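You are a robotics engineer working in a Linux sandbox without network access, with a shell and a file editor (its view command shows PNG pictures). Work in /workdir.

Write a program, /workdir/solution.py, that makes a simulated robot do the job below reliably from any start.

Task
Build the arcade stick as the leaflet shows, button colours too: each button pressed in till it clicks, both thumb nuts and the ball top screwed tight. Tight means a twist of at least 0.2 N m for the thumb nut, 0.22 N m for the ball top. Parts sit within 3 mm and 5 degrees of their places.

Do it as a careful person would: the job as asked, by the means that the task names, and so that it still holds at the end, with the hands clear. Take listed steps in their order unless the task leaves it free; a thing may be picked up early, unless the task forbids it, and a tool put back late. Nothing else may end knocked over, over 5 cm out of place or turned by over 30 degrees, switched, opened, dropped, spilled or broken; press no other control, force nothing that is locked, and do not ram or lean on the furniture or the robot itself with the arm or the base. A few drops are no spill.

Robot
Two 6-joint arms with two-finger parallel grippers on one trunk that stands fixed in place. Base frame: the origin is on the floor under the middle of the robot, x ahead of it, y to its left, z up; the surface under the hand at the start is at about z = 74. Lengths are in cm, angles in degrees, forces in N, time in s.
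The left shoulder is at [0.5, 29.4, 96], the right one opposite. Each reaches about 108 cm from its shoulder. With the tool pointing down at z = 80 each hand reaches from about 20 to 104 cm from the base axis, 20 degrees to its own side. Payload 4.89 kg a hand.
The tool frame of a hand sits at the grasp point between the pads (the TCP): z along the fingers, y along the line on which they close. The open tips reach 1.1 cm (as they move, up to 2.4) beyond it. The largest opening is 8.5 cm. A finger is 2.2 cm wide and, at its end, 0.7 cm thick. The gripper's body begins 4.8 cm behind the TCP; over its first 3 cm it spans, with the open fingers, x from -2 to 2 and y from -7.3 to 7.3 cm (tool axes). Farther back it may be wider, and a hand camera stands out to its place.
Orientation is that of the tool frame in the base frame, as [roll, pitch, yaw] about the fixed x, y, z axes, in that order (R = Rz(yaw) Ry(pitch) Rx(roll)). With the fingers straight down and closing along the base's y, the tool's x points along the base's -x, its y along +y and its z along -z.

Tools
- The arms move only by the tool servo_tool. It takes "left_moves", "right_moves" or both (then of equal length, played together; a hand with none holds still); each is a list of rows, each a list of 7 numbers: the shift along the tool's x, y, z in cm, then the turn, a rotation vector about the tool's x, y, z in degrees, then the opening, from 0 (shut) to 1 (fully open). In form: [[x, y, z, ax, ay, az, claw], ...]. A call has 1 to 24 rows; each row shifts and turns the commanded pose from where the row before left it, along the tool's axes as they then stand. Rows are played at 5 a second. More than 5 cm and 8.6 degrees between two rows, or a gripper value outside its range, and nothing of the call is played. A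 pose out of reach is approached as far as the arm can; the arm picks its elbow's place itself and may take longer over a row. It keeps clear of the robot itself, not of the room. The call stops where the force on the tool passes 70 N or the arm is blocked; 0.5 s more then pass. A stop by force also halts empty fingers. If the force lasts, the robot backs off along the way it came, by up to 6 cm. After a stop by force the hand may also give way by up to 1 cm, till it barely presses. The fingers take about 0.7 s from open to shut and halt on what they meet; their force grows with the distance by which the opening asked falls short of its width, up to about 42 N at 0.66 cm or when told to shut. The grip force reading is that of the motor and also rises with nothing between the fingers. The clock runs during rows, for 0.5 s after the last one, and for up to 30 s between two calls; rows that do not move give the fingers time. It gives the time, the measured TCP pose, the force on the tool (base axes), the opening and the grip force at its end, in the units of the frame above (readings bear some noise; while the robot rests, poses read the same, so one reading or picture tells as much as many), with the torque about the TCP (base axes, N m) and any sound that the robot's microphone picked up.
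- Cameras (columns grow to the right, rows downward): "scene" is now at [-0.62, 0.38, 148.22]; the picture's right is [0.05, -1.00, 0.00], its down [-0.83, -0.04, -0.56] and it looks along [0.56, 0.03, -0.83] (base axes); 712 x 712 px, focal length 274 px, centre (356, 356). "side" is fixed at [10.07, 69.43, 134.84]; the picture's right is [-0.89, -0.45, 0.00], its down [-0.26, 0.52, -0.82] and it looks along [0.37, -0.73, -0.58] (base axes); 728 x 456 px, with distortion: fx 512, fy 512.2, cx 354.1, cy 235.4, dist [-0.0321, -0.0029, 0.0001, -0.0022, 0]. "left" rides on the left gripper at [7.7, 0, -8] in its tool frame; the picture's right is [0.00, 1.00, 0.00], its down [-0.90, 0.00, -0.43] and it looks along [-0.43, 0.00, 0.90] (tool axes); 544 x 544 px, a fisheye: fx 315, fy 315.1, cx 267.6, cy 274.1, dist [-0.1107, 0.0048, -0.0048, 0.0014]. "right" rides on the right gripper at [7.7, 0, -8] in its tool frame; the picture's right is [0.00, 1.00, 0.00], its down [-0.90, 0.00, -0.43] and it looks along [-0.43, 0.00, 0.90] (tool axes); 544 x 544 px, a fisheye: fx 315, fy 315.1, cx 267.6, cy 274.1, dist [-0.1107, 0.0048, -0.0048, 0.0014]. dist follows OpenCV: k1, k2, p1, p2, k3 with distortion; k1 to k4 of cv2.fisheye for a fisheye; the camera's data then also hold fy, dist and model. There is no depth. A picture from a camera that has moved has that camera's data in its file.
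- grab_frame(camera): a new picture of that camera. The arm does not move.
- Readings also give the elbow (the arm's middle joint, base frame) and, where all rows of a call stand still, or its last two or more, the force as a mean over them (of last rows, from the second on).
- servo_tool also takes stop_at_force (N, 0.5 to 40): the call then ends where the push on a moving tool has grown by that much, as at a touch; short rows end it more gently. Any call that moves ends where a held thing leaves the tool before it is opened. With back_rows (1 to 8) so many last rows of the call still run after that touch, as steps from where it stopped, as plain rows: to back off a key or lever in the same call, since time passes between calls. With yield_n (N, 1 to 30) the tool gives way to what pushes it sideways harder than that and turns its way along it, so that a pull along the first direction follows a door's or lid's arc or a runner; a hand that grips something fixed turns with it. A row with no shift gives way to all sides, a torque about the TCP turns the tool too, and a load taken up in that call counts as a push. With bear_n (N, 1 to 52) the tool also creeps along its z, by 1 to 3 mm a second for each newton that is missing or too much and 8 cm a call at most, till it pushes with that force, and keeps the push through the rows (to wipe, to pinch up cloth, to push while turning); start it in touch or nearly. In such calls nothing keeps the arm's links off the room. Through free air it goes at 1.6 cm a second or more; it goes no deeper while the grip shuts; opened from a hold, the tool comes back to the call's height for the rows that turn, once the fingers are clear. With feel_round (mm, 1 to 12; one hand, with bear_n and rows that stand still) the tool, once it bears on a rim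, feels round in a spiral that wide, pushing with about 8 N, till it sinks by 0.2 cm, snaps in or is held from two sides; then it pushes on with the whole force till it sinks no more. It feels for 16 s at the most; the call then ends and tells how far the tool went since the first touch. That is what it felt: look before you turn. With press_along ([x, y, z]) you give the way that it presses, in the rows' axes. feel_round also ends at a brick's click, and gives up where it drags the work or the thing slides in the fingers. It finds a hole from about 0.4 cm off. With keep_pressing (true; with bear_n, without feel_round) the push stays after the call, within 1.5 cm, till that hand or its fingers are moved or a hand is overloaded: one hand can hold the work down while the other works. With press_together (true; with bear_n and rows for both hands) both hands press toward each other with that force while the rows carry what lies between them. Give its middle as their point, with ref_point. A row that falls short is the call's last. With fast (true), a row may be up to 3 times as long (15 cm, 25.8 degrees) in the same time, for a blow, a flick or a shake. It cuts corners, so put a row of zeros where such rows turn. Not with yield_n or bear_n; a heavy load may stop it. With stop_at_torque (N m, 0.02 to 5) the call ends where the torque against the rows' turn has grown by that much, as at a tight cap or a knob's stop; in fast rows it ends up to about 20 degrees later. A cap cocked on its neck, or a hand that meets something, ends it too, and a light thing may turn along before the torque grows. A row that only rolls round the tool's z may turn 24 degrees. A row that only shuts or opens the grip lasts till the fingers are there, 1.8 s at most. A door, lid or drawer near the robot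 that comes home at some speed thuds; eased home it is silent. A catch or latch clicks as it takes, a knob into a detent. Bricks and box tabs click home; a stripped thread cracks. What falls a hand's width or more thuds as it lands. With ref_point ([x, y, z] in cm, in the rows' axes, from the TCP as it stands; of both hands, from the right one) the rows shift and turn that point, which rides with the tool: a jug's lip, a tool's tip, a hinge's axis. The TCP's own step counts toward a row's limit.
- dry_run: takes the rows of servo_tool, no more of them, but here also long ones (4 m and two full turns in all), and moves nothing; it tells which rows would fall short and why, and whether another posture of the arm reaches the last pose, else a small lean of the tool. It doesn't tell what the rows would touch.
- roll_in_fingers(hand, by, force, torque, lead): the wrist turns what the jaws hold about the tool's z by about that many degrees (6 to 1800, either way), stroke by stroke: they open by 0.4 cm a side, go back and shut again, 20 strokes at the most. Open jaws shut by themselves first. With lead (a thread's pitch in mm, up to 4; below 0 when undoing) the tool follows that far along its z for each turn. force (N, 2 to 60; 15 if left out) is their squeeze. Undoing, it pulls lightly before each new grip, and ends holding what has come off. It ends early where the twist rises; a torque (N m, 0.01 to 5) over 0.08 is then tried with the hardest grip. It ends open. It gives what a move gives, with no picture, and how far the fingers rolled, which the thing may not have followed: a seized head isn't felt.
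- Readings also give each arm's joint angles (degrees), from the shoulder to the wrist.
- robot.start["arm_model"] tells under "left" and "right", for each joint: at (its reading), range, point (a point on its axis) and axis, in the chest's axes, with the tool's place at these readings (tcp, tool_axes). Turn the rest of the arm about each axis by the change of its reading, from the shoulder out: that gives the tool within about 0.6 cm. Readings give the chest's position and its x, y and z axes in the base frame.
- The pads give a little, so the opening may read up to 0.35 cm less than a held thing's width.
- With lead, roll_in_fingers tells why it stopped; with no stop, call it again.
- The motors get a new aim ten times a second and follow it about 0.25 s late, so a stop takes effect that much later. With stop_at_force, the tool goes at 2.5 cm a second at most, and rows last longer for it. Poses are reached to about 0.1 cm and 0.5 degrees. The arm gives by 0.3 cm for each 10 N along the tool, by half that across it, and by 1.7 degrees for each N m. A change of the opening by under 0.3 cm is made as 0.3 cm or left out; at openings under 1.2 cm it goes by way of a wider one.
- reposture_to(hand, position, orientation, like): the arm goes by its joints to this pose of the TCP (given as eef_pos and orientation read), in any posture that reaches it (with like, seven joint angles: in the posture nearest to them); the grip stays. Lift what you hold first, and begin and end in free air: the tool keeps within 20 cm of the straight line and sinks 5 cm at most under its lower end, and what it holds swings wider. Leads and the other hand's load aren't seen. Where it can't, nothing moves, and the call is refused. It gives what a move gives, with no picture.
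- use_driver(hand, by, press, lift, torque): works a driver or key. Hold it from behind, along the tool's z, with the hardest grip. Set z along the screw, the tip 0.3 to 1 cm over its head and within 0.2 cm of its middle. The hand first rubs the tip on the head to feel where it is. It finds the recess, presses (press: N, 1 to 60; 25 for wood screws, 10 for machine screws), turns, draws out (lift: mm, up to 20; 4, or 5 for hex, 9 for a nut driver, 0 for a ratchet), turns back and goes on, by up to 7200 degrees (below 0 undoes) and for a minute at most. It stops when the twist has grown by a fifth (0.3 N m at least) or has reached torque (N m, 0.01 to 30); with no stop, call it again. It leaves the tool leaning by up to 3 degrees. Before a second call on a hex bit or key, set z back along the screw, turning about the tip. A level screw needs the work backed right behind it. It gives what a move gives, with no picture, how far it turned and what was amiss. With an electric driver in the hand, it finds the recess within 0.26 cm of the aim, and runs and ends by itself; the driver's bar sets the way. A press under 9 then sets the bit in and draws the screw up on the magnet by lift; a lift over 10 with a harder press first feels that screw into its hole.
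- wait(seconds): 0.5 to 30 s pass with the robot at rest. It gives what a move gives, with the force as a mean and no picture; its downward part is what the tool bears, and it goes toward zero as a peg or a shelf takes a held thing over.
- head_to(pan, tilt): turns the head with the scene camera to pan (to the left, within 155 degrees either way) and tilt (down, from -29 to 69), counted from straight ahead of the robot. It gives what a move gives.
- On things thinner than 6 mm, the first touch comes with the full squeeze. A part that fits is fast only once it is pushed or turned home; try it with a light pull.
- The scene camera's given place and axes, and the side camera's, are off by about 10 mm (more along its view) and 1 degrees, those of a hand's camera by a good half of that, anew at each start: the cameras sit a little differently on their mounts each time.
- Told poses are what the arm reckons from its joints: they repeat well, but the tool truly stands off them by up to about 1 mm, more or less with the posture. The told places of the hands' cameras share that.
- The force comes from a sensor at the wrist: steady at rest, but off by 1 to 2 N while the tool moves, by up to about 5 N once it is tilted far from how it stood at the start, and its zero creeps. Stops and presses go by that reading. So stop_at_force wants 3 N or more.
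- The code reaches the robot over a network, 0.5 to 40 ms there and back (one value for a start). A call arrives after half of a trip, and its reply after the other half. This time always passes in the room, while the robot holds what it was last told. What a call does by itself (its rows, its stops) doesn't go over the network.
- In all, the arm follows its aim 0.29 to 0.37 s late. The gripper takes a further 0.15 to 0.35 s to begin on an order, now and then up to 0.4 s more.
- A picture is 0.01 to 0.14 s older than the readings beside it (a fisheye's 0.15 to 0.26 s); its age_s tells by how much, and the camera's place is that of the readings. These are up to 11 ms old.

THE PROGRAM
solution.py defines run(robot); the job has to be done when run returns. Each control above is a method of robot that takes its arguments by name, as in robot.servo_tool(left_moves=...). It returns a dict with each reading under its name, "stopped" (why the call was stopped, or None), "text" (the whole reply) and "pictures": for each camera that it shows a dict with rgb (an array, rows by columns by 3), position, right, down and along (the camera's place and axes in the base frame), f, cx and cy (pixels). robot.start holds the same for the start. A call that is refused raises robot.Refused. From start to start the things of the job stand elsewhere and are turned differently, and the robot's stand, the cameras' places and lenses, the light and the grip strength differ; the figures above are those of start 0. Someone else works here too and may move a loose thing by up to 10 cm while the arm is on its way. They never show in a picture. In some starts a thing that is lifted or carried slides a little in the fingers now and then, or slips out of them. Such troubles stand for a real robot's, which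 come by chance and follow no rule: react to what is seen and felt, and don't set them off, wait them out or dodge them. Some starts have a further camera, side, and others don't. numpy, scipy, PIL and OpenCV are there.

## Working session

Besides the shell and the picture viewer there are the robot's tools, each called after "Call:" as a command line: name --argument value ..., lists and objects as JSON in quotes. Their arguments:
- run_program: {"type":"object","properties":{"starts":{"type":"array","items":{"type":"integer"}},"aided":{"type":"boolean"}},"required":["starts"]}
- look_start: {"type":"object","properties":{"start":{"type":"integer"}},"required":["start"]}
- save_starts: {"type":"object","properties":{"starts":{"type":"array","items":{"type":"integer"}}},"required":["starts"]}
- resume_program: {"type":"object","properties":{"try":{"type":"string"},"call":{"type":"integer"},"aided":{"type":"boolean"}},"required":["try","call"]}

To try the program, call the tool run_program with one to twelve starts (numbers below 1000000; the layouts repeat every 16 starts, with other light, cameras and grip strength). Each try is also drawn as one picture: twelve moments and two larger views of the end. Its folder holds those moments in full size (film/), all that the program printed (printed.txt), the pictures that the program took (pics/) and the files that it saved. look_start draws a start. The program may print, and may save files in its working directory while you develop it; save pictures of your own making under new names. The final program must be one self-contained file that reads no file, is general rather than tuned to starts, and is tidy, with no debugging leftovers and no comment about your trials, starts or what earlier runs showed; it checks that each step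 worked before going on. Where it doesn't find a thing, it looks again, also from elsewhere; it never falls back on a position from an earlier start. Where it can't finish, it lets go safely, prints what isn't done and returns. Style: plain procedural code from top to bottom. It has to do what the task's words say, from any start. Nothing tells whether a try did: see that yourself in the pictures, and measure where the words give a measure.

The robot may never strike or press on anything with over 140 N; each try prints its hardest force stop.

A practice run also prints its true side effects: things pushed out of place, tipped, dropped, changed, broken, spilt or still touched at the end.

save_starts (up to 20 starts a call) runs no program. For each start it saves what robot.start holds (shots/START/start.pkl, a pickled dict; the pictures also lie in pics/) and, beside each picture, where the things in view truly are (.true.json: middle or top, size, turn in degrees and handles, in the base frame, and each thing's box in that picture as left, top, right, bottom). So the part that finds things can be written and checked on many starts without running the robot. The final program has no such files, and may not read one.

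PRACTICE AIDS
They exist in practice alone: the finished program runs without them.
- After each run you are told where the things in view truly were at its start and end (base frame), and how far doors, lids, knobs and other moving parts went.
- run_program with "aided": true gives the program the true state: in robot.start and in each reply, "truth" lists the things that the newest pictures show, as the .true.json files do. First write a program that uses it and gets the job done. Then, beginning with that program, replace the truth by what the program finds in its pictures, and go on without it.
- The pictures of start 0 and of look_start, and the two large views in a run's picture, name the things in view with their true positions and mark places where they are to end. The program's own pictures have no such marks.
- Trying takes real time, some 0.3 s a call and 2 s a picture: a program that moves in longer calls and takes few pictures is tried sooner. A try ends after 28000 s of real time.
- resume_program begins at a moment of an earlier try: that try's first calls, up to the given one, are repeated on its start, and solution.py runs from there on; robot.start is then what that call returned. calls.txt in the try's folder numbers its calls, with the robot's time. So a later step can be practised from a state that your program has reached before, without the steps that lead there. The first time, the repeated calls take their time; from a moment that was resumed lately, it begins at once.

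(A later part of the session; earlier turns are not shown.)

```bash
cd /workdir && cat src/30_camera.py src/35_flat.py
```

```text
# ---------------------------------------------------------------- pictures

def mounted(view, mount):
    """The view with the camera's told place corrected for how it sits on its mount."""
    corrected = SimpleNamespace(**vars(view))
    corrected.pos = view.told.pos + view.told.rot @ mount[:3]
    corrected.rot = view.told.rot @ rotation(mount[3:])
    return corrected


def look(arm):
    picture = arm.robot.grab_frame(camera=arm.side)["pictures"][arm.side]
    told = pose(picture["position"], np.transpose([picture["right"], picture["down"], picture["along"]]))
    view = SimpleNamespace(rgb=np.asarray(picture["rgb"], np.uint8), told=told, dist=picture["dist"],
                           focal=np.array([picture["f"], picture["fy"]]),
                           centre=np.array([picture["cx"], picture["cy"]]),
                           tool=tool_pose(arm), gap=reading(arm, "finger_gap"))
    return mounted(view, arm.mount)


def viewpoint(target, distance, yaw, pitch=0.0):
    """The tool pose that puts the target in the middle of the hand's picture."""
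    rot = tool_rotation(yaw, pitch)
    return pose(target - rot @ (CAMERA_LOOK * distance + CAMERA_PLACE), rot)


def lens(view, theta):
    k, t = view.dist, theta * theta
    return 1 + t * (k[0] + t * (k[1] + t * (k[2] + t * k[3])))


def project(view, points):
    q = (points - view.pos) @ view.rot
    radius = np.hypot(q[..., 0], q[..., 1]) + 1e-9
    theta = np.minimum(np.arctan2(radius, q[..., 2]), 1.3)
    return view.centre + view.focal * q[..., :2] * (theta * lens(view, theta) / radius)[..., None]


def rays(view, pixels):
    q = (np.asarray(pixels, float) - view.centre) / view.focal
    theta = bent = np.linalg.norm(q, axis=-1)
    for _ in range(10):
        theta = bent / lens(view, theta)
    return np.concatenate([unit(q) * np.sin(theta)[..., None], np.cos(theta)[..., None]], -1) @ view.rot.T


def on_level(view, pixels, z):
    direction = rays(view, pixels)
    return view.pos + direction * ((z - view.pos[2]) / np.minimum(direction[..., 2], -0.05))[..., None]


def in_picture(view, pixels):
    size = np.array(view.rgb.shape[1::-1])
    inside = np.all((pixels > 4) & (pixels < size - 5), axis=-1)
    return inside & (np.linalg.norm((pixels - view.centre) / view.focal, axis=-1) < 0.87)


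def sample(image, pixels):
    pixels = pixels.astype(np.float32)
    return cv2.remap(image, pixels[..., 0], pixels[..., 1], cv2.INTER_LINEAR)


def level_grid(centre, half, cell):
    """Points on a level plane; rows run along the base's y, columns along its x."""
    xs, ys = (np.arange(-int(h / cell), int(h / cell) + 1) * cell for h in half)
    return np.stack([*np.meshgrid(xs + centre[0], ys + centre[1]), np.full((len(ys), len(xs)), centre[2])], -1)


# ---------------------------------------------------------------- finding things by their edges
# An outline is a list of edge points; each row holds the point, the direction in which one
# leaves the face there, the edge's tangent, and whether the face is brighter (1) or darker (-1)
# than what lies beyond, or either (0).

def outline_rows(points, outward, polarity):
    return np.column_stack([points, outward, np.cross(UP, outward), np.full(len(points), polarity)])


def circle(x, y, z, radius, polarity, hole=False):
    a = np.linspace(0, 2 * np.pi, int(14 + 18 * radius), endpoint=False)
    radial = np.column_stack([np.cos(a), np.sin(a), 0 * a])
    return outline_rows([x, y, z] + radius * radial, -radial if hole else radial, polarity)


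def rectangle(x, y, z, half_x, half_y, polarity, spacing=0.3):
    sides = []
    for outward, distance, length in [((1, 0), half_x, half_y), ((-1, 0), half_x, half_y),
                                      ((0, 1), half_y, half_x), ((0, -1), half_y, half_x)]:
        outward = np.array([*outward, 0.0])
        along = np.linspace(0.15 - length, length - 0.15, int(2 * length / spacing) + 1)[:, None]
        points = [x, y, z] + distance * outward + along * np.cross(UP, outward)
        sides.append(outline_rows(points, np.tile(outward, (len(points), 1)), polarity))
    return np.vstack(sides)


def projected_edges(view, edges, frame):
    """The edge points in the picture, their outward normals there, and which of them are in sight."""
    points = edges[:, :3] @ frame.rot.T + frame.pos
    pixels = project(view, points)
    normals = unit(project(view, points + 0.01 * edges[:, 6:9] @ frame.rot.T) - pixels)[:, ::-1] * [1, -1]
    outward = project(view, points + 0.01 * edges[:, 3:6] @ frame.rot.T) - pixels
    normals *= np.where((outward * normals).sum(1) < 0, -1, 1)[:, None]
    return pixels, normals, in_picture(view, pixels) & ~behind_hand(view, points)


def edge_field(image):
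    """Edge direction at each pixel as a complex number of twice its angle; weak edges count less."""
    image = cv2.GaussianBlur(image.astype(np.float32), (0, 0), 0.8)
    gx, gy = (cv2.Sobel(image, cv2.CV_32F, *order, scale=1 / 8) for order in ((1, 0), (0, 1)))
    weight = 1 / ((gx ** 2 + gy ** 2).sum(2) + 40)
    real, imaginary = (cv2.GaussianBlur(f.sum(2) * weight, (0, 0), 0.8) for f in (gx ** 2 - gy ** 2, 2 * gx * gy))
    return real + 1j * imaginary


def edge_offsets(view, pixels, normals, polarity, reach):
    """For each pixel, how far along its normal the best step in colour lies, and how high it is."""
    steps = np.arange(-reach - 1.5, reach + 1.6, 0.5)
    line, image = pixels[:, None] + steps[:, None] * normals[:, None], view.rgb.astype(np.float32)
    profile = np.mean([sample(image, line + normals[:, None, ::-1] * [aside, -aside]) for aside in (-1, 0, 1)], 0)

    def rise(values):
        change = values[:, :-4] - values[:, 4:]
        return np.where(polarity[:, None] == 0, np.sqrt((change ** 2).mean(2)), polarity[:, None] * change.mean(2))

    height = rise(profile)
    score = height if reach > 2 else rise((profile / 255) ** 2.2)     # blur is even only in linear light
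    best = score[:, 1:-1].argmax(1) + 1
    rows = np.arange(len(best))
    before, peak, after = score[rows, best - 1], score[rows, best], score[rows, best + 1]
    fine = np.clip(0.5 * (before - after) / np.minimum(before - 2 * peak + after, -1e-9), -1, 1)
    return steps[best + 2] + 0.5 * fine, np.where(peak >= np.maximum(before, after), height[rows, best], 0)


def nudged(frame, change):
    return pose(frame.pos + change[:3], rotation(change[3:]) @ frame.rot)


def fit_edges(views, edges_of, start, spread, reaches, contrast=8):
    """Refines a pose till its edges lie on those of the pictures. spread tells how far each of
    x, y, z and the three turns may be off. The result's support is the share of edges found."""
    change, stiffness = np.zeros(6), 1 / np.maximum(np.array(spread, float), 1e-3) ** 2
    for reach in reaches:
        frame, matches = nudged(start, change), []
        for view in views:
            edges = edges_of(view, frame)
            pixels, normals, seen = projected_edges(view, edges, frame)
            if seen.any():
                offset, height = edge_offsets(view, pixels[seen], normals[seen], edges[seen, 9], reach)
                goal = (pixels[seen] * normals[seen]).sum(1) + offset
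                matches.append((view, edges[seen, :3], normals[seen], goal, height > contrast))
        if not matches:
            return SimpleNamespace(pos=start.pos, rot=start.rot, support=0.0, count=0)

        def misses(trial):
            f = nudged(start, trial)
            return np.concatenate([(project(v, p @ f.rot.T + f.pos) * n).sum(1) - g for v, p, n, g, _ in matches])

        found = np.concatenate([m[4] for m in matches])
        miss = misses(change)
        slopes = np.column_stack([(misses(change + 0.01 * e) - miss) / 0.01 for e in np.eye(6)])
        step, scale = np.zeros(6), max(0.4, reach / 4)
        for _ in range(6):
            weighted = slopes.T * (found / (1 + ((miss + slopes @ step) / scale) ** 2) / (3 * scale) ** 2)
            step = -np.linalg.solve(weighted @ slopes + np.diag(stiffness), weighted @ miss + stiffness * change)
        change = change + step
    frame = nudged(start, change)
    good = found & (np.abs(misses(change)) < 1.0)
    return SimpleNamespace(pos=frame.pos, rot=frame.rot, support=good.mean(), count=int(good.sum()))


def match_outline(view, outline, centre, half, yaws, cell, barred=None):
    """Searches a level area for a flat outline, but not at the places for which barred holds.
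    Returns the best poses, the best first."""
    margin = int(np.linalg.norm(outline[:, :2], axis=1).max() / cell) + 1
    grid = level_grid(centre, np.add(half, margin * cell), cell)
    pixels = project(view, grid)
    field = edge_field(sample(view.rgb, pixels)) * in_picture(view, pixels)
    if barred:
        field[barred(grid)] = 0
    found = []
    for yaw in yaws:
        points, normals = outline[:, :3] @ spin(yaw).T, outline[:, 3:6] @ spin(yaw).T
        cells = tuple((np.round(points[:, 1::-1] / cell).astype(int) + margin).T)
        kernel = np.zeros((2 * margin + 1, 2 * margin + 1), complex)
        np.add.at(kernel, cells, (normals[:, :2] @ [1, 1j]) ** 2)
        score = sum(cv2.matchTemplate(np.float32(part(field)), np.float32(part(kernel)), cv2.TM_CCORR)
                    for part in (np.real, np.imag))
        _, best, _, (column, row) = cv2.minMaxLoc(score)
        found.append((best, yaw, grid[row + margin, column + margin]))
    poses = []
    for _, yaw, pos in sorted(found, key=lambda f: -f[0]):
        if all(np.linalg.norm(pos - p.pos) > 1.5 or abs(wrap(yaw - heading(p.rot[:, 0]))) > 20 for p in poses):
            poses.append(pose(pos, spin(yaw)))
    return poses[:5]


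def hand_boxes(gap):
    """The hand as boxes in the tool frame, each given by two opposite corners."""
    tip, half = tip_reach(gap), gap / 2
    boxes = []
    for s in (1, -1):
        boxes += [((-1.12, s * half, tip - 2.0), (1.12, s * (half + 0.75), tip)),
                  ((-1.12, s * half, tip - 3.8), (1.12, s * (half + 1.4), tip - 2.0)),
                  ((-1.9, s * max(half - 0.1, 0), tip - 5.6), (1.9, s * (half + 3.2), tip - 3.8)),
                  ((-2.0, s * min(half, 1.0 + half / 2), -6.0), (2.0, s * 7.3, tip - 5.6))]
    return np.array(boxes + [((-2.0, -7.3, -7.8), (2.0, 7.3, -4.8))])


def behind_hand(view, points):
    """Which of the points the hand hides from its own camera."""
    eye = (view.pos - view.tool.pos) @ view.tool.rot
    sight = (points - view.pos) @ view.tool.rot
    ends = (hand_boxes(view.gap)[:, :, None] - eye) / np.where(np.abs(sight) < 1e-6, 1e-6, sight)
    enter, leave = ends.min(1).max(2), ends.max(1).min(2)
    return ((enter < leave + 0.012) & (enter > 0) & (enter < 1)).any(0)


# ---------------------------------------------------------------- flat parts
# A flat part is searched for by the edges at one level of its outline. Its frame lies on its
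# upper face, height over what it rests on. Where a wall faces the camera, the edge shows as a
# double line and is left out, unless wall tells how far down that wall the clear edge lies.
# A fit needs a support of least.

def flat_part(name, outlines, height, least, level=0.0, wall=None):
    outline = np.vstack(outlines)
    return SimpleNamespace(name=name, outline=outline, height=height, least=least, level=level, wall=wall,
                           size=np.abs(outline[:, :2]).max(0))


PANEL = flat_part("top panel", [rectangle(0, 0, 0, *CASE_HALF, 1, 0.5), circle(*LEVER_PLACE, 0, 1.2, 1, True)]
                  + [circle(*stud, 0, 0.35, 1, True) for stud in STUDS]
                  + [circle(*place, 0, HOLE_RADIUS[colour], 1, True) for colour, place in BUTTONS], PANEL_ON_RAILS, 0.7)
CASE = flat_part("case", [rectangle(0, 0, 0, 12.48, 7.99, -1, 0.5), rectangle(*LEVER_PLACE, -3.05, 2.8, 2.8, 1)]
                 + [circle(*stud, 0, 0.69, 1) for stud in STUDS]
                 + [circle(BOARD_PLACE[0] + x, 0, -3.4, 0.48, 1) for x in (-3.4, 3.4)], CASE_HEIGHT, 0.6)
LEVER = flat_part("lever unit", [rectangle(0, 0, 0, 2.625, 2.625, 0, 0.2)], 3.1, 0.8, wall=0.2)
BOARD = flat_part("encoder board", [np.array([row for row in rectangle(0, 0, 0, 4.0, 1.8, 0, 0.2) if abs(row[0]) > 2.9]),
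                                    circle(-3.4, 0, 0, 0.28, 0, True), circle(3.4, 0, 0, 0.28, 0, True),
                                    rectangle(-0.7, 0, 0.1, 0.5, 0.5, 0, 0.1), rectangle(1.85, 1.11, 1.0, 0.65, 0.69, 0, 0.15),
                                    rectangle(0, -1.44, 0.8, 2.73, 0.36, 1, 0.2), rectangle(-1.15, 1.44, 0.8, 1.57, 0.36, 1, 0.2)],
                  0.16, 0.77, level=0.8)


def flat_edges(shape, covered=()):
    """A function that gives the part's visible edges for a view and a pose. covered lists the
    (place, radius) of what stands on it."""
    outline = shape.outline
    for place, radius in covered:
        outline = outline[level_distance(outline[:, :2], place) > radius]

    def edges_of(view, frame):
        walled = (unit(seen_from(frame, view.pos) - outline[:, :3]) * outline[:, 3:6]).sum(1) > 0.05
        if shape.wall is None:
            return outline[~walled]
        return outline - np.outer(walled, shape.wall * np.eye(10)[2])

    return edges_of


def fit_flat(views, shape, start, spread, reaches=(6, 4, 3, 2, 2), covered=()):
    return fit_edges(views, flat_edges(shape, covered), start, spread, reaches)


def find_flat(view, shape, near, reach, yaws=range(0, 360, 4), covered=(), barred=None):
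    """The pose of the part within reach of a place and at about its height, or None."""
    edges = shape.outline[np.abs(shape.outline[:, 2] - shape.level) < 0.25]
    guesses = match_outline(view, edges, near + shape.level * UP, (reach, reach), yaws, 0.12 + shape.size[0] / 100, barred)
    spread = [0.6, 0.6, 0.03, 0.1, 0.1, 3] if shape is CASE else [0.6, 0.6, 0.6, 2, 2, 3]
    fits = [fit_flat([view], shape, pose(guess.pos - shape.level * UP, guess.rot), spread, (8, 6, 4, 3, 2, 2), covered)
            for guess in guesses]
    return max((fit for fit in fits if fit.support > shape.least and fit.count > 70),
               key=lambda fit: fit.support, default=None)


def calibrate(arm, panel):
    """Learns how the camera sits on the hand, from views of the panel and a touch on it.
    Returns the panel's pose."""
    yaw = natural_yaw(arm, panel.pos) / 2
    stations = [pose(panel.pos + 9.5 * UP, tool_rotation(yaw + turn)) for turn in (-70, 0, 70)]
    stations += [viewpoint(panel.pos, 20, yaw + 50, 27), viewpoint(panel.pos, 21, yaw, -15)]
    points, sights = PANEL.outline[::4, :3], []
    for station in stations:
        move(arm, station, gap=FULL_GAP)
        view = look(arm)
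        fit = find_flat(view, PANEL, panel.pos, 2.5, heading(panel.rot[:, 0]) + np.arange(-6, 7, 2))
        if fit:
            sights.append((view, project(view, points @ fit.rot.T + fit.pos)))
    require(len(sights) >= 4, "the top panel is not where it was seen")

    def misses(x, touched):
        placed = nudged(panel, x[6:])
        return np.concatenate([(project(mounted(view, x[:6]), points @ placed.rot.T + placed.pos) - pixels)
                               [in_picture(view, pixels)].ravel() for view, pixels in sights]
                              + [x[:6], np.full(50, 0 if touched is None else 20 * (placed.pos[2] - touched))])

    result = least_squares(misses, np.r_[arm.mount, np.zeros(6)], loss="soft_l1", args=(None,))
    spot = point_of(nudged(panel, result.x[6:]), *PANEL_WEB)
    move(arm, pose(spot + 8 * UP, tool_rotation(yaw)), gap=0)
    touched = touch_height(arm, spot, 1.8)
    move(arm, at_height(arm.aim, spot[2] + 9.5))
    result = least_squares(misses, result.x, loss="soft_l1", args=(touched,))
    require(abs(touched - spot[2]) < 1.1 and np.median(np.abs(result.fun)) < 1, "the views of the panel disagree")
    arm.mount = result.x[:6]
    return nudged(panel, result.x[6:])
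```

```bash
cd /workdir && cat src/40_blobs.py src/45_round.py
```

```text
# ---------------------------------------------------------------- patches of colour

def tints(rgb):
    """For each colour, how strongly each pixel shows it, and from what strength on that counts."""
    r, g, b = np.moveaxis(np.log(rgb.astype(np.float32) + 8), -1, 0)
    return {"red": (np.maximum(r - np.maximum(g, b), 0.1), 0.35),
            "yellow": (np.maximum(np.minimum(r, g) - b, 0.1), 0.2),
            "green": (np.maximum(g - np.maximum(r, b), 0.0), 0.12),
            "blue": (np.maximum(b - g, 0.0), 0.15),
            "white": (np.minimum(np.minimum(r, g), b), 0.14),
            "grey": (np.minimum(r - b, -0.1), 0.3),
            "black": (-np.maximum(np.maximum(r, g), b), 0.55)}


def standing_out(strength, length):
    """What is left of the strength when all that runs on for this many cells is taken off."""
    ground = []
    for angle in range(0, 180, 15):
        line = np.zeros((2 * (length // 2) + 1,) * 2, np.uint8)
        end = np.round(spin(angle)[:2, 0] * (length // 2)).astype(int)
        cv2.line(line, tuple((length // 2 - end).tolist()), tuple((length // 2 + end).tolist()), 1)
        ground.append(cv2.morphologyEx(strength, cv2.MORPH_OPEN, line))
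    return strength - np.max(ground, 0)


def find_blobs(view, centre, half, cell=0.15):
    grid = level_grid(centre, half, cell)
    pixels = project(view, grid)
    image = cv2.GaussianBlur(sample(view.rgb, pixels), (0, 0), 0.9)
    coarse = grid[::4, ::4]
    hidden = behind_hand(view, coarse.reshape(-1, 3)).reshape(coarse.shape[:2])
    hidden = cv2.dilate(cv2.resize(hidden.astype(np.uint8), grid.shape[1::-1]), np.ones((7, 7)))
    seen = in_picture(view, pixels) & (hidden == 0)
    blobs = []
    for colour, (strength, least) in tints(image).items():
        strength = standing_out(strength, int(8 / cell))
        mask = cv2.morphologyEx(((strength > least) & seen).astype(np.uint8), cv2.MORPH_CLOSE, np.ones((3, 3)))
        cv2.drawContours(mask, cv2.findContours(mask, cv2.RETR_EXTERNAL, cv2.CHAIN_APPROX_SIMPLE)[0], -1, 1, -1)
        depth = cv2.distanceTransform(np.pad(mask, 1), cv2.DIST_L2, 5)[1:-1, 1:-1] * cell
        depth = cv2.GaussianBlur(depth, (0, 0), 0.7) + 0.06
        while depth.max() > (0.45 if colour == "black" else 0.8):
            _, radius, _, (column, row) = cv2.minMaxLoc(depth)
            cv2.circle(depth, (column, row), int((radius + 1.0) / cell), 0, -1)
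            blobs.append(SimpleNamespace(colour=colour, pos=grid[row, column], radius=radius))
    return blobs


# ---------------------------------------------------------------- round parts
# A round part's frame lies in its middle, with z along its axis. Its profile lists (z, radius)
# from the bottom up; its rings are circles that show on it within its silhouette.
# A fit needs a support of least. depth is how far below its middle the finger tips go, stand the
# height of the stand that it comes on, and tilts are the poses that it is searched in.

def round_part(name, profile, rings, least, depth=0.0, stand=0.0, tilts=(0, 20, 40, 62, 83, 140, 180)):
    profile = np.array([(profile[0][0], 0), *profile, (profile[-1][0], 0)])
    return SimpleNamespace(name=name, profile=profile, rings=rings, least=least, depth=depth, stand=stand,
                           tilts=tilts, radius=profile[:, 1].max(), half=-profile[0, 0])


BIG_BUTTON = round_part("button", [(-1.4, 1.33), (-1.18, 1.46), (0.68, 1.46), (0.68, 1.7), (0.78, 1.68), (0.95, 1.4),
                                   (0.95, 1.25), (1.27, 1.24), (1.42, 0.8)], [(1.27, 1.24)], 0.42, -0.1)
SMALL_BUTTON = round_part("small button", [(-1.3, 0.97), (-1.08, 1.15), (0.5, 1.15), (0.5, 1.38), (0.7, 1.36),
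                                           (0.7, 0.96), (1.1, 0.94), (1.28, 0.68)], [(1.1, 0.94)], 0.3, -0.05)
NUT = round_part("thumb nut", [(-0.7, 0.6), (-0.4, 0.6), (-0.4, 1.28), (0.48, 1.28), (0.66, 1.19)],
                 [(0.66, 1.19), (0.66, 0.33), (-0.7, 0.33)], 0.58, 0.25)
SLEEVE = round_part("sleeve", [(-1.6, 0.65), (1.6, 0.65)], [(1.6, 0.5), (-1.6, 0.5)], 0.56, -0.3, tilts=(0, 75, 90))
WASHER = round_part("washer", [(-0.1, 1.9), (0.1, 1.9)], [(0.1, 0.71)], 0.6, 0.45, stand=1.0, tilts=(0, 20))
BALL = round_part("ball top", [(1.75 * np.sin(a), 1.75 * np.cos(a)) for a in np.linspace(-1.3, 1.5, 15)], [], 0.85, 0.8,
                  stand=0.3, tilts=(0,))
SHAFT = round_part("shaft", [(-1.85, 0.45), (0.8, 0.45), (0.8, 0.3), (1.85, 0.3)], [], 0.3)
SHAPES_IN = {"red": [BIG_BUTTON, BALL], "yellow": [BIG_BUTTON, NUT], "green": [BIG_BUTTON], "blue": [BIG_BUTTON],
             "white": [SMALL_BUTTON, NUT], "black": [SMALL_BUTTON, SLEEVE, WASHER]}


def round_edges(shape):
    """A function that gives the part's visible edges for a view and a pose."""
    heights, radii = shape.profile.T
    corners = [circle(0, 0, z, r, 0) for z, r in shape.profile[1:-1]]
    rings = [circle(0, 0, z, r, 0) for z, r in shape.rings]
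    slopes = np.diff(shape.profile, axis=0)

    def edges_of(view, frame):
        eye, rows = (view.pos - frame.pos) @ frame.rot, list(rings)
        for i, edges in enumerate(corners):
            sight = eye - edges[:, :3]
            below, above = (dz * (sight * edges[:, 3:6]).sum(1) > dr * sight[:, 2] for dz, dr in slopes[i:i + 2])
            if tuple(shape.profile[i + 1]) not in shape.rings:
                rows.append(edges[below != above])
        for (z, r), (dz, dr) in zip(shape.profile, slopes):
            if dr == 0 and np.hypot(*eye[:2]) > 2 * r:
                for side in (1, -1):
                    outward = spin(heading(eye) + side * np.degrees(np.arccos(r / np.hypot(*eye[:2]))))[:, 0]
                    count = int(dz * np.hypot(*unit(eye)[:2]) / 0.2)
                    rows += [[*(r * outward + h * UP), *outward, *UP, 0] for h in np.linspace(z, z + dz, count + 2)[1:-1]]
        rows = np.vstack(rows)
        sight = rows[:, None, :3] + unit(eye - rows[:, None, :3]) * np.geomspace(0.08, 4, 28)[:, None]
        inside = np.interp(sight[..., 2], heights, radii, 0, 0) - np.hypot(sight[..., 0], sight[..., 1])
        return rows[(inside < 0.02).all(1)]

    return edges_of


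def resting_height(shape, axis):
    """How high the part's middle is over its lowest point when its axis points this way."""
    return (shape.profile @ [-axis[2], np.hypot(*axis[:2])]).max()


def fit_round(views, shape, near, ground, least_tilt, reach=1.3):
    """The pose in which this part, resting near that place, best explains the pictures, or None.
    It counts as upright unless a tilt of more than least_tilt is clearly better."""
    edges_of, fields = round_edges(shape), [edge_field(view.rgb) for view in views]
    lifts = (-TRAY_THICKNESS, -0.3, 0.0, shape.stand)
    shifts = np.vstack([level_grid([0, 0, lift], (reach, reach), 0.13).reshape(-1, 3) for lift in sorted(set(lifts))])
    guesses = []
    for tilt in shape.tilts:
        for azimuth in np.linspace(0, 360, 1 + int(20 * np.sin(np.radians(tilt))), endpoint=False):
            rot = spin(azimuth) @ rotation([0, tilt, 0])
            frame, score = pose([near[0], near[1], ground + resting_height(shape, rot[:, 2])], rot), 0
            for view, field in zip(views, fields):
                pixels, normals, seen = projected_edges(view, edges_of(view, frame), frame)
                moved = project(view, frame.pos + shifts) - project(view, frame.pos)
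                at = np.clip(np.round(pixels[seen] + moved[:, None]).astype(int), 0, len(field) - 1)
                score = score + (field[at[..., 1], at[..., 0]] @ (normals[seen] @ [1, -1j]) ** 2).real - 0.2 * seen.sum()
            guesses.append((score.max(), pose(frame.pos + shifts[score.argmax()], rot)))
    upright = fit_edges(views, edges_of, guesses[0][1], [0.3, 0.3, 0.3, 0, 0, 0], (5, 4, 3, 3, 2, 2), 6)
    tilted = [fit_edges(views, edges_of, guess, [0.3, 0.3, 0.3, 10, 10, 10], (4, 3, 3, 2, 2), 6)
              for _, guess in sorted(guesses, key=lambda g: -g[0])[:4]]
    fits = [fit for fit in tilted if tilt_of(fit) > least_tilt and fit.support > max(shape.least, 0.55)]
    fits += [upright] if upright.support > shape.least else []
    for fit in fits:
        fit.shape, fit.score = shape, fit.count * (2 - 1 / fit.support)
    return max(fits, key=lambda fit: fit.score + 45 * (fit is upright), default=None)


def colour_of(views, fit):
    """The colour that most of the part shows."""
    inner, outer = [], []
    for view in views:
        facing = rotation(swing(UP, view.pos - fit.pos))
        radius = 0.4 if fit.shape is SLEEVE else 0.8 * fit.shape.radius
        for found, radii in ((inner, np.linspace(0.5, 1, 4) * radius), (outer, [2.4, 2.8])):
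            points = np.vstack([circle(0, 0, 0, r, 0)[:, :3] for r in radii]) @ facing.T + fit.pos
            found.append(sample(view.rgb, project(view, points)[None])[0])
    inner, outer = np.vstack(inner), np.vstack(outer)
    shares = {colour: np.mean(strength > 0.12 + 2 * least) for colour, (strength, least) in tints(inner).items()
              if colour in ("red", "yellow", "green", "blue")}
    if max(shares.values()) > 0.3:
        return max(shares, key=shares.get)
    return "white" if np.median(inner.max(1)) > 0.8 * np.median(outer.max(1)) else "black"


def recognise(views, near, ground, colour):
    """Which of the parts that come in this colour rests near that place, and how, or None."""
    fits = [fit_round(views, shape, near, ground, 55 if shape is SMALL_BUTTON and colour == "black" else 9)
            for shape in SHAPES_IN[colour]]
    part = max(filter(None, fits), key=lambda fit: fit.score, default=None)
    if part:
        part.colour = colour_of(views, part)
        if part.shape is NUT and part.colour == "white":        # brass that glares
            part.colour = "yellow"
    return part


def hole_in_ball(view, ball):
    """The direction in which the ball's threaded hole faces, if the picture shows it."""
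    flat = level_grid([0, 0, 0], (1, 1), 0.04).reshape(-1, 3)
    flat = flat[np.linalg.norm(flat, axis=1) < 0.94]
    flat[:, 2] = np.sqrt(1 - (flat ** 2).sum(1))
    directions = flat @ rotation(swing(UP, view.pos - ball.pos)).T
    red = sample(view.rgb[..., 0], project(view, ball.pos + 1.7 * directions)[None])[0] + 10.0
    apart = np.degrees(np.arccos(np.clip(directions @ directions.T, -1, 1)))
    spot, ring = apart < 8, (apart > 16) & (apart < 26)
    darkness = (ring @ red / ring.sum(1)) / (spot @ red / spot.sum(1))
    return directions[darkness.argmax()] if darkness.max() > 1.9 else None
```

```bash
cd /workdir && cat src/50_bench.py src/60_handle.py
```

```text
# ---------------------------------------------------------------- what lies where

WRIST_BOXES = np.array([((-4.3, -4.5, -30.0), (4.3, 4.5, -7.8)), ((2.0, -2.5, -10.5), (9.7, 2.5, -6.5))])
LEAFLET_SLOPE = 0.53
SURVEYS = [[(-14, -13), (5, -13), (26, -13), (28, 11), (4, 12)],
           [(16, 4), (34, 6), (34, -14), (16, -14), (-3, -14), (-26, -12), (-26, 10), (-8, 10), (2, 2)]]
LEFT_PLACES = [(-20, -14), (-3, -16), (12, -14), (-28, -4), (-24, 8), (14, 2)]


def new_bench():
    """blobs are the patches of colour seen so far, fitted what stands on the panel, ruled_out the
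    places already looked at in vain, and hints the places to look at first."""
    fitted = [SimpleNamespace(place=stud, radius=0.4, top=1.2, colour=None) for stud in STUDS]
    return SimpleNamespace(case=None, panel=None, closed=False, fitted=fitted, shaft=LEVER_PLACE, blobs=[],
                           ruled_out=[], hints=[], leaflet=np.empty((0, 3)), snags=np.empty((0, 3)))


def facing(bench):
    """The tool's yaw with the camera toward the front of the case."""
    return heading(bench.case.rot[:, 1])


def post(place, bottom, top, radius):
    return np.vstack([circle(place[0], place[1], z, r, 0)[::2, :3]
                      for z in np.arange(top, bottom, -0.9) for r in (radius, radius / 2)])


def obstacles(arm, bench):
    """Points on everything that the hand has to keep clear of."""
    case = [rectangle(0, 0, z, *CASE_HALF, 0, 0.5)[:, :3] for z in np.arange(0, -CASE_HEIGHT, -0.9)]
    case += [post(thing.place, 0, thing.top, thing.radius) for thing in bench.fitted]
    points = [(np.vstack(case) + PANEL_THICKNESS * UP) @ bench.case.rot.T + bench.case.pos, bench.leaflet, bench.snags]
    if not bench.closed and not (arm.held and arm.held.shape is PANEL):
        points.append(PANEL.outline[:, :3] @ bench.panel.rot.T + bench.panel.pos)
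    return np.vstack(points + [post(blob.pos, arm.tray - 0.5, arm.tray + 3, min(blob.radius + 0.1, 1.75))
                               for blob in bench.blobs if not over_case(bench, blob.pos)])


def room(points, tool, gap):
    """How far the hand stays from the nearest of the points; below 0 it hits one."""
    local = seen_from(tool, points[np.linalg.norm(points - tool.pos, axis=1) < 24])
    boxes = np.vstack([hand_boxes(gap), WRIST_BOXES])
    beyond = np.maximum(boxes.min(1)[:, None] - local, local - boxes.max(1)[:, None])
    return (np.linalg.norm(np.maximum(beyond, 0), axis=2) + np.minimum(beyond.max(2), 0)).min(initial=10)


def off_the_wall(bench, tool):
    """Whether the forearm keeps clear of the wall at the table's right end."""
    return seen_from(bench.case, point_of(tool, 0, 0, -24))[0] < 50


def over_case(bench, pos, margin=0.0):
    return np.all(np.abs(seen_from(bench.case, pos)[..., :2]) < np.add(CASE_HALF, margin), axis=-1)


def find_leaflet(views, bench, cell=0.3):
    """Points on the leaflet: the leaning plane behind the case on which the views agree."""
    def on_plane(x, foot, height):
        local = np.stack([x, foot + LEAFLET_SLOPE * height, height - CASE_HEIGHT - TRAY_THICKNESS], -1)
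        return local @ bench.case.rot.T + bench.case.pos

    xs, feet, agreement = np.arange(-40, 40, cell), np.arange(9, 26, 0.4), []
    x, height = np.meshgrid(xs, np.arange(3.5, 17, cell))
    for foot in feet:
        prints = []
        for view in views:
            pixels = project(view, on_plane(x, foot, height))
            grey = sample(view.rgb, pixels).mean(2)
            fine = cv2.GaussianBlur(grey, (0, 0), 0.8) - cv2.GaussianBlur(grey, (0, 0), 3)
            prints.append(fine / np.sqrt(cv2.GaussianBlur(fine ** 2, (0, 0), 3) + 16) * in_picture(view, pixels))
        agreement.append((np.sum(prints, 0) ** 2 - np.sum(np.square(prints), 0)).mean(0) / 2)
    agreement = np.minimum(cv2.blur(np.array(agreement), (9, 1)), 1.0) - 0.35
    found = []
    for middle in feet[8:-8]:
        for slope in np.arange(-0.26, 0.27, 0.02):
            line = middle + slope * xs
            total = np.cumsum(agreement[np.abs(line - feet[:, None]).argmin(0), np.arange(len(xs))])
            last = (total - np.minimum.accumulate(total)).argmax()
            first = total[:last + 1].argmin()
            found.append((total[last] - total[first], middle, slope, xs[first], xs[last]))
    _, middle, slope, left, right = max(found)
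    if right - left < 15:
        middle, slope, left, right = 12.0, 0.0, -25.0, 25.0     # not seen: keep off the whole back
    x, height = np.meshgrid(np.arange(right + 1, min(left, right - 44) - 1, -0.8), np.arange(0, 28, 0.8))
    return on_plane(x, middle + slope * x - 0.4, height).reshape(-1, 3)


def note_blobs(arm, bench, view):
    """Adds the view's patches of colour that may be loose parts on the table or on the panel."""
    level, top = arm.tray + 1.5, bench.case.pos[2] + 1.2
    for blob in find_blobs(view, np.array([*view.tool.pos[:2], level]), (21, 21)):
        sight = blob.pos + np.linspace(0, 1, 30)[:, None] * (view.pos - blob.pos)
        x, y, _ = seen_from(bench.case, blob.pos)
        if not (abs(x) < 48 and -28.5 < y < 26) or np.any(level_distance(bench.leaflet, blob.pos) < 1):
            continue
        if not np.any(over_case(bench, sight, 0.4) & (sight[:, 2] < top)):
            if bench.closed or np.any(np.abs(seen_from(bench.panel, blob.pos)[:2]) > np.add(CASE_HALF, 0.8)):
                bench.blobs.append(blob)
        elif bench.closed:
            blob.pos = on_level(view, project(view, blob.pos), top)
            local = seen_from(bench.case, blob.pos)[:2]
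            if over_case(bench, blob.pos) and all(level_distance(local, thing.place) > 1.8 for thing in bench.fitted):
                bench.blobs.append(blob)


def forget_blobs(bench, pos, radius):
    bench.blobs = [blob for blob in bench.blobs if level_distance(blob.pos, pos) > radius]


def survey(arm, bench, stations, turn=0):
    bench.blobs, bench.ruled_out, views = [], [], []
    for x, y in stations:
        target = pose(point_of(bench.case, x, y, 14), tool_rotation(facing(bench) + turn))
        travel(arm, target, target.pos[2], gap=FULL_GAP)
        views.append(look(arm))
    if not len(bench.leaflet):
        bench.leaflet = find_leaflet(views, bench)
    for view in views:
        note_blobs(arm, bench, view)


def look_closely(arm, bench, place):
    """Two views of a place from different sides."""
    over = np.array([place[0], place[1], arm.tray + CRUISE + 1.5 * over_case(bench, place)])
    middle = natural_yaw(arm, over)
    views = []
    for turn in sorted((-35, 35), key=lambda turn: abs(middle + turn - yaw_and_lean(arm, arm.aim)[0])):
        travel(arm, pose(over, tool_rotation(middle + turn)), over[2], gap=FULL_GAP)
        views.append(look(arm))
    forget_blobs(bench, over, 7.5)
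    known = bench.blobs
    bench.blobs = []
    for view in views:
        note_blobs(arm, bench, view)
    bench.blobs = known + [blob for blob in bench.blobs if level_distance(blob.pos, over) < 13]
    return views


def likely_places(bench, shape, colour):
    """Where the part may lie, the likeliest place first."""
    tint = {"black": ("black", "grey"), "yellow": ("yellow", "white") if shape is NUT else ("yellow",)}.get(colour, (colour,))
    blobs = [blob for blob in bench.blobs if blob.colour in tint]
    places = []
    for blob in blobs:
        mates = [mate for mate in blobs if level_distance(mate.pos, blob.pos) < 1.5]
        weights = [np.exp(-((mate.radius - 0.93 * shape.radius) / 0.3) ** 2) / (1 if mate.colour == tint[0] else 2) + 0.02
                   for mate in mates]
        pos = np.average([mate.pos for mate in mates], axis=0, weights=weights)
        x, y, _ = seen_from(bench.case, pos)
        off_tray = max(0, abs(x) - 38, y - 13, -y - 24)
        places.append((max(weights) * min(len(mates), 3) ** 0.5 / (1 + off_tray / 2 + 3 * over_case(bench, pos)), pos))
    return [pos for _, pos in sorted(places, key=lambda place: -place[0])
            if all(level_distance(pos, other) > 1.7 or seen not in (shape.name + colour, "")
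                   for other, seen in bench.ruled_out)]


def find_round(arm, bench, shape, colour):
    """Looks for the part at the likely places, and surveys the table anew when they run out."""
    for stations, turn in [(None, 0), (SURVEYS[0], 0), (SURVEYS[1], 0), (SURVEYS[0] + SURVEYS[1], 50)]:
        if stations:
            survey(arm, bench, stations, turn)
        for _ in range(6):
            places = [bench.hints.pop()] if bench.hints else likely_places(bench, shape, colour)
            if not places:
                break
            views = look_closely(arm, bench, places[0])
            near = next((pos for pos in likely_places(bench, shape, colour) if level_distance(pos, places[0]) < 2.5), places[0])
            ground = bench.panel.pos[2] if over_case(bench, near) else arm.tray
            part = recognise(views, near, ground, colour)
            if part and part.shape is shape and part.colour == colour:
                settle(arm, bench, part, ground, views)
                return part
            bench.ruled_out += [(pos, shape.name + colour) for pos in (places[0], near)]
    require(False, f"no {colour} {shape.name} was found")


def settle(arm, bench, part, ground, views):
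    """Completes a found part: what it rests on, and which way a ball's hole faces."""
    lowest = part.pos[2] - resting_height(part.shape, part.rot[:, 2])
    levels = [ground] if over_case(bench, part.pos) else [ground, ground - TRAY_THICKNESS, ground + part.shape.stand]
    part.ground = min(levels, key=lambda level: abs(level - lowest))
    if abs(part.ground - lowest) < 0.25:
        part.pos[2] += part.ground - lowest
    forget_blobs(bench, part.pos, max(part.shape.radius, part.shape.half) + 0.5)
    if part.shape is BALL:
        hole = find_hole(arm, bench, part, views)
        part.rot = np.eye(3) if hole is None else rotation(swing(UP, -hole))


def find_hole(arm, bench, ball, views):
    """Looks for the ball's hole from above, then from all sides; unseen, it faces down."""
    holes = [hole for hole in (hole_in_ball(view, ball) for view in views) if hole is not None]
    points = obstacles(arm, bench)
    for turn in (-120, -40, 40, 120):
        station = viewpoint(ball.pos, 19, natural_yaw(arm, ball.pos) + turn, -22)
        if not holes and room(points, station, FULL_GAP) > 1 and off_the_wall(bench, station):
            travel(arm, station, arm.tray + CRUISE)
            holes = [hole for hole in [hole_in_ball(look(arm), ball)] if hole is not None]
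    return unit(np.sum(holes, 0)) if holes else None


def find_in_view(arm, shape, places, height, yaw, barred=None):
    """Looks for a flat part from over each place in turn, and returns it once it is right below."""
    places = [np.array(place[:2], float) for place in places]
    for _ in range(len(places) + 4):
        if not places:
            break
        over = np.array([*places.pop(0), arm.tray + height])
        travel(arm, pose(over, tool_rotation(yaw)), over[2], gap=FULL_GAP)
        view = look(arm)
        part = find_flat(view, shape, on_level(view, view.centre, arm.tray + shape.height), 6 + 0.7 * height,
                         barred=barred)
        if part and level_distance(part.pos, over) < 0.5 * height - 2:
            return part
        if part:
            places.insert(0, part.pos[:2])
    require(False, f"the {shape.name} was not found")


# ---------------------------------------------------------------- taking, carrying, putting down

LEAN_DOWN, LEAN_UP = -30, 60                  # the pitches between which the hand clears the tray


def grip_option(tool, cost=0.0, **more):
    return SimpleNamespace(pos=tool.pos, rot=tool.rot, cost=cost, **more)


def choose_grip(arm, bench, options, width):
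    """The grip and the opening that keep the hand clearest of everything else."""
    points = obstacles(arm, bench)

    def merit(choice):
        tool, gap = choice
        turn = abs(yaw_and_lean(arm, tool)[0] - natural_yaw(arm, tool.pos))
        clear = room(points, tool, gap)
        return min(clear, 0.7) - 1.5 * (clear < 0.05) - 3 * (turn > 160) - turn / 600 - tool.cost + 0.4 * gap

    choices = [(tool, width + extra) for tool in options if off_the_wall(bench, tool) for extra in (1.4, 0.7)]
    require(choices, "the part is too close to the wall")
    return max(choices, key=merit)


def grasp(arm, bench, shape, part, tool, gap, width, hang):
    """Lowers the open fingers round the part and shuts them. hang is how far the part or the
    fingers reach below the TCP."""
    travel(arm, at_height(tool, max(arm.tray + CRUISE - 1, tool.pos[2] + 5)), arm.tray + CRUISE - 1, gap=gap)
    if feel_down(arm, tool.pos[2], 5, 0.5) > tool.pos[2] + 0.35:
        tips = [point_of(tool_pose(arm), x, side * (gap / 2 + 0.4), tip_reach(gap)) for x in (-1, 0, 1) for side in (-1, 1)]
        bench.snags = np.vstack([bench.snags, tips])
        require(False, f"a finger met something beside the {shape.name}")
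    shut = set_gap(arm, 0)
    require(abs(shut - width) < 0.4, f"the fingers did not shut on the {shape.name}")
    bench.snags = np.empty((0, 3))
    grip = compose(inverse(tool_pose(arm)), part)
    arm.held = SimpleNamespace(pos=grip.pos, rot=grip.rot, shape=shape, width=shut, gap=gap, hang=hang, home=arm.aim)


def carry(arm, bench, target):
    """Takes the held part to a tool pose, just over whatever is on the way."""
    points, way = obstacles(arm, bench), np.linspace(arm.aim.pos, target.pos, 25)
    spread = 14 if arm.held.shape is PANEL else 5.5
    below = points[(level_distance(points[:, None], way).min(1) < spread) & (points[:, 2] < arm.tray + 9.5)]
    travel(arm, target, below[:, 2].max(initial=arm.tray + 2) + 0.9 + arm.held.hang, step=3.0)


def release(arm, gap):
    """Opens the fingers and lifts the hand straight off."""
    arm.held = None
    set_gap(arm, gap)
    move(arm, at_height(arm.aim, max(arm.tray + CRUISE, arm.aim.pos[2] + 4)))


def put_down(arm, bench):
    """Sets the held part down at its home."""
    home = arm.held.home
    carry(arm, bench, at_height(home, home.pos[2] + 1.5))
    feel_down(arm, home.pos[2] - 0.9, 3, 0.2)
    bench.hints = [compose(tool_pose(arm), arm.held).pos]
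    release(arm, arm.held.gap)


def grip_at(part, rot, depth, floor):
    """The tool pose with the finger tips this far beyond the part's middle, but over the floor."""
    tip = tip_reach(2 * part.shape.radius)
    tool = pose(part.pos - (tip - depth) * rot[:, 2], rot)
    corners = [point_of(tool, x, y * (part.shape.radius + 1.3), tip) for x in (-1.12, 1.12) for y in (-1, 1)]
    return at_height(tool, tool.pos[2] + max(0, floor - min(corner[2] for corner in corners)))


def work_spot(arm, bench):
    """A free place on the tray before the case, where the hand can lean both ways along its front."""
    points, yaw = obstacles(arm, bench), facing(bench) + 90
    spots = [point_of(bench.case, x, y, -CASE_HEIGHT) for y in (-16, -17.5, -14.5) for x in range(-12, 12, 2)]

    def merit(spot):
        tools = [pose(spot + 1.4 * UP - 2 * rot[:, 2], rot) for rot in (tool_rotation(yaw, p) for p in (LEAN_DOWN, 0, LEAN_UP))]
        return min([1.2, level_distance(points, spot).min() - 3] + [room(points, tool, 4.8) for tool in tools])

    return max(spots, key=merit), yaw


def resting_pose(part, grip, rot, spot):
    """The tool pose, turned as rot, in which the part that it holds rests at the spot."""
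    held = compose(inverse(grip), part)
    middle = spot + resting_height(part.shape, (rot @ held.rot)[:, 2]) * UP
    return pose(middle - rot @ held.pos, rot)


def stand_up(arm, bench, part):
    """Takes a tilted or lying part to the work spot and turns it toward upright on the way. Where
    the hand has no room to lean, the part is only laid there, ready for the next turn."""
    spot, spot_yaw = work_spot(arm, bench)
    axis, tilt = part.rot[:, 2], tilt_of(part)
    floor = max(part.ground, arm.tray if tilt < 55 else 0) + 0.12
    options = []
    if tilt < 24:
        for yaw in range(0, 360, 15):
            rot = rotation(swing(UP, axis)) @ tool_rotation(yaw)
            options.append(grip_option(grip_at(part, rot, max(part.shape.depth, 0.2), floor), end=tool_rotation(spot_yaw)))
    else:
        turn = min(90, tilt if tilt < 105 else tilt - 90)
        for side in (1, -1):
            yaw, end_yaw = heading(-side * axis), spot_yaw + 90 * (side - 1)
            first = min(0, max(LEAN_DOWN, 50 - turn)) if side > 0 else 0
            for pitch, end, cost in [(first, first + side * turn, 0.0), (0, 0, 1.0 if tilt > 45 else 0.3)]:
                if LEAN_DOWN <= end <= LEAN_UP:
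                    grip = grip_at(part, tool_rotation(yaw, pitch), 0.45 if end > 45 else 0.7, floor)
                    options.append(grip_option(grip, cost, end=tool_rotation(spot_yaw if end else end_yaw, end)))
    width = 2 * part.shape.radius
    tool, gap = choose_grip(arm, bench, options, width)
    grasp(arm, bench, part.shape, part, tool, gap, width, 4.3)
    arm.held.home = resting_pose(part, tool_pose(arm), tool.end, spot)
    put_down(arm, bench)


def fetch_round(arm, bench, shape, colour):
    """Finds the part, stands it up if need be, and takes it upright."""
    for _ in range(5):
        part = find_round(arm, bench, shape, colour)
        if tilt_of(part) < 1:
            break
        stand_up(arm, bench, part)
    require(tilt_of(part) < 1, f"the {shape.name} would not stand up")
    floor = min(part.ground, arm.tray) + (-0.1 if shape is WASHER else 0.15)
    options = [grip_option(grip_at(part, tool_rotation(yaw), shape.depth, floor)) for yaw in range(0, 360, 10)]
    tool, gap = choose_grip(arm, bench, options, 2 * shape.radius)
    hang = max(tool.pos[2] - part.pos[2] + shape.half, tip_reach(2 * shape.radius))
    grasp(arm, bench, shape, part, tool, gap, 2 * shape.radius, hang)
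    arm.held.pos[1] = 0
    if part.ground < arm.tray - 0.3 or over_case(bench, part.pos):
        spot, yaw = work_spot(arm, bench)
        arm.held.home = resting_pose(part, tool_pose(arm), tool_rotation(yaw), spot)


def held_over(arm, frame):
    """The tool pose that brings the held part into this pose."""
    return compose(frame, inverse(arm.held))


def insert(arm, goal, enough, force, spiral):
    """Lowers the held part to the goal. If it stops above enough, the hand feels for the way in.
    Both are heights of the part. Returns the height that it reached."""
    drop = -(arm.aim.rot @ arm.held.pos)[2]
    height = feel_down(arm, goal + drop, 3, 0.2) - drop
    if height > enough:
        height = press(arm, force, feel_round=spiral) - drop
    require(height < enough, f"the {arm.held.shape.name} did not go in")
    return height
```

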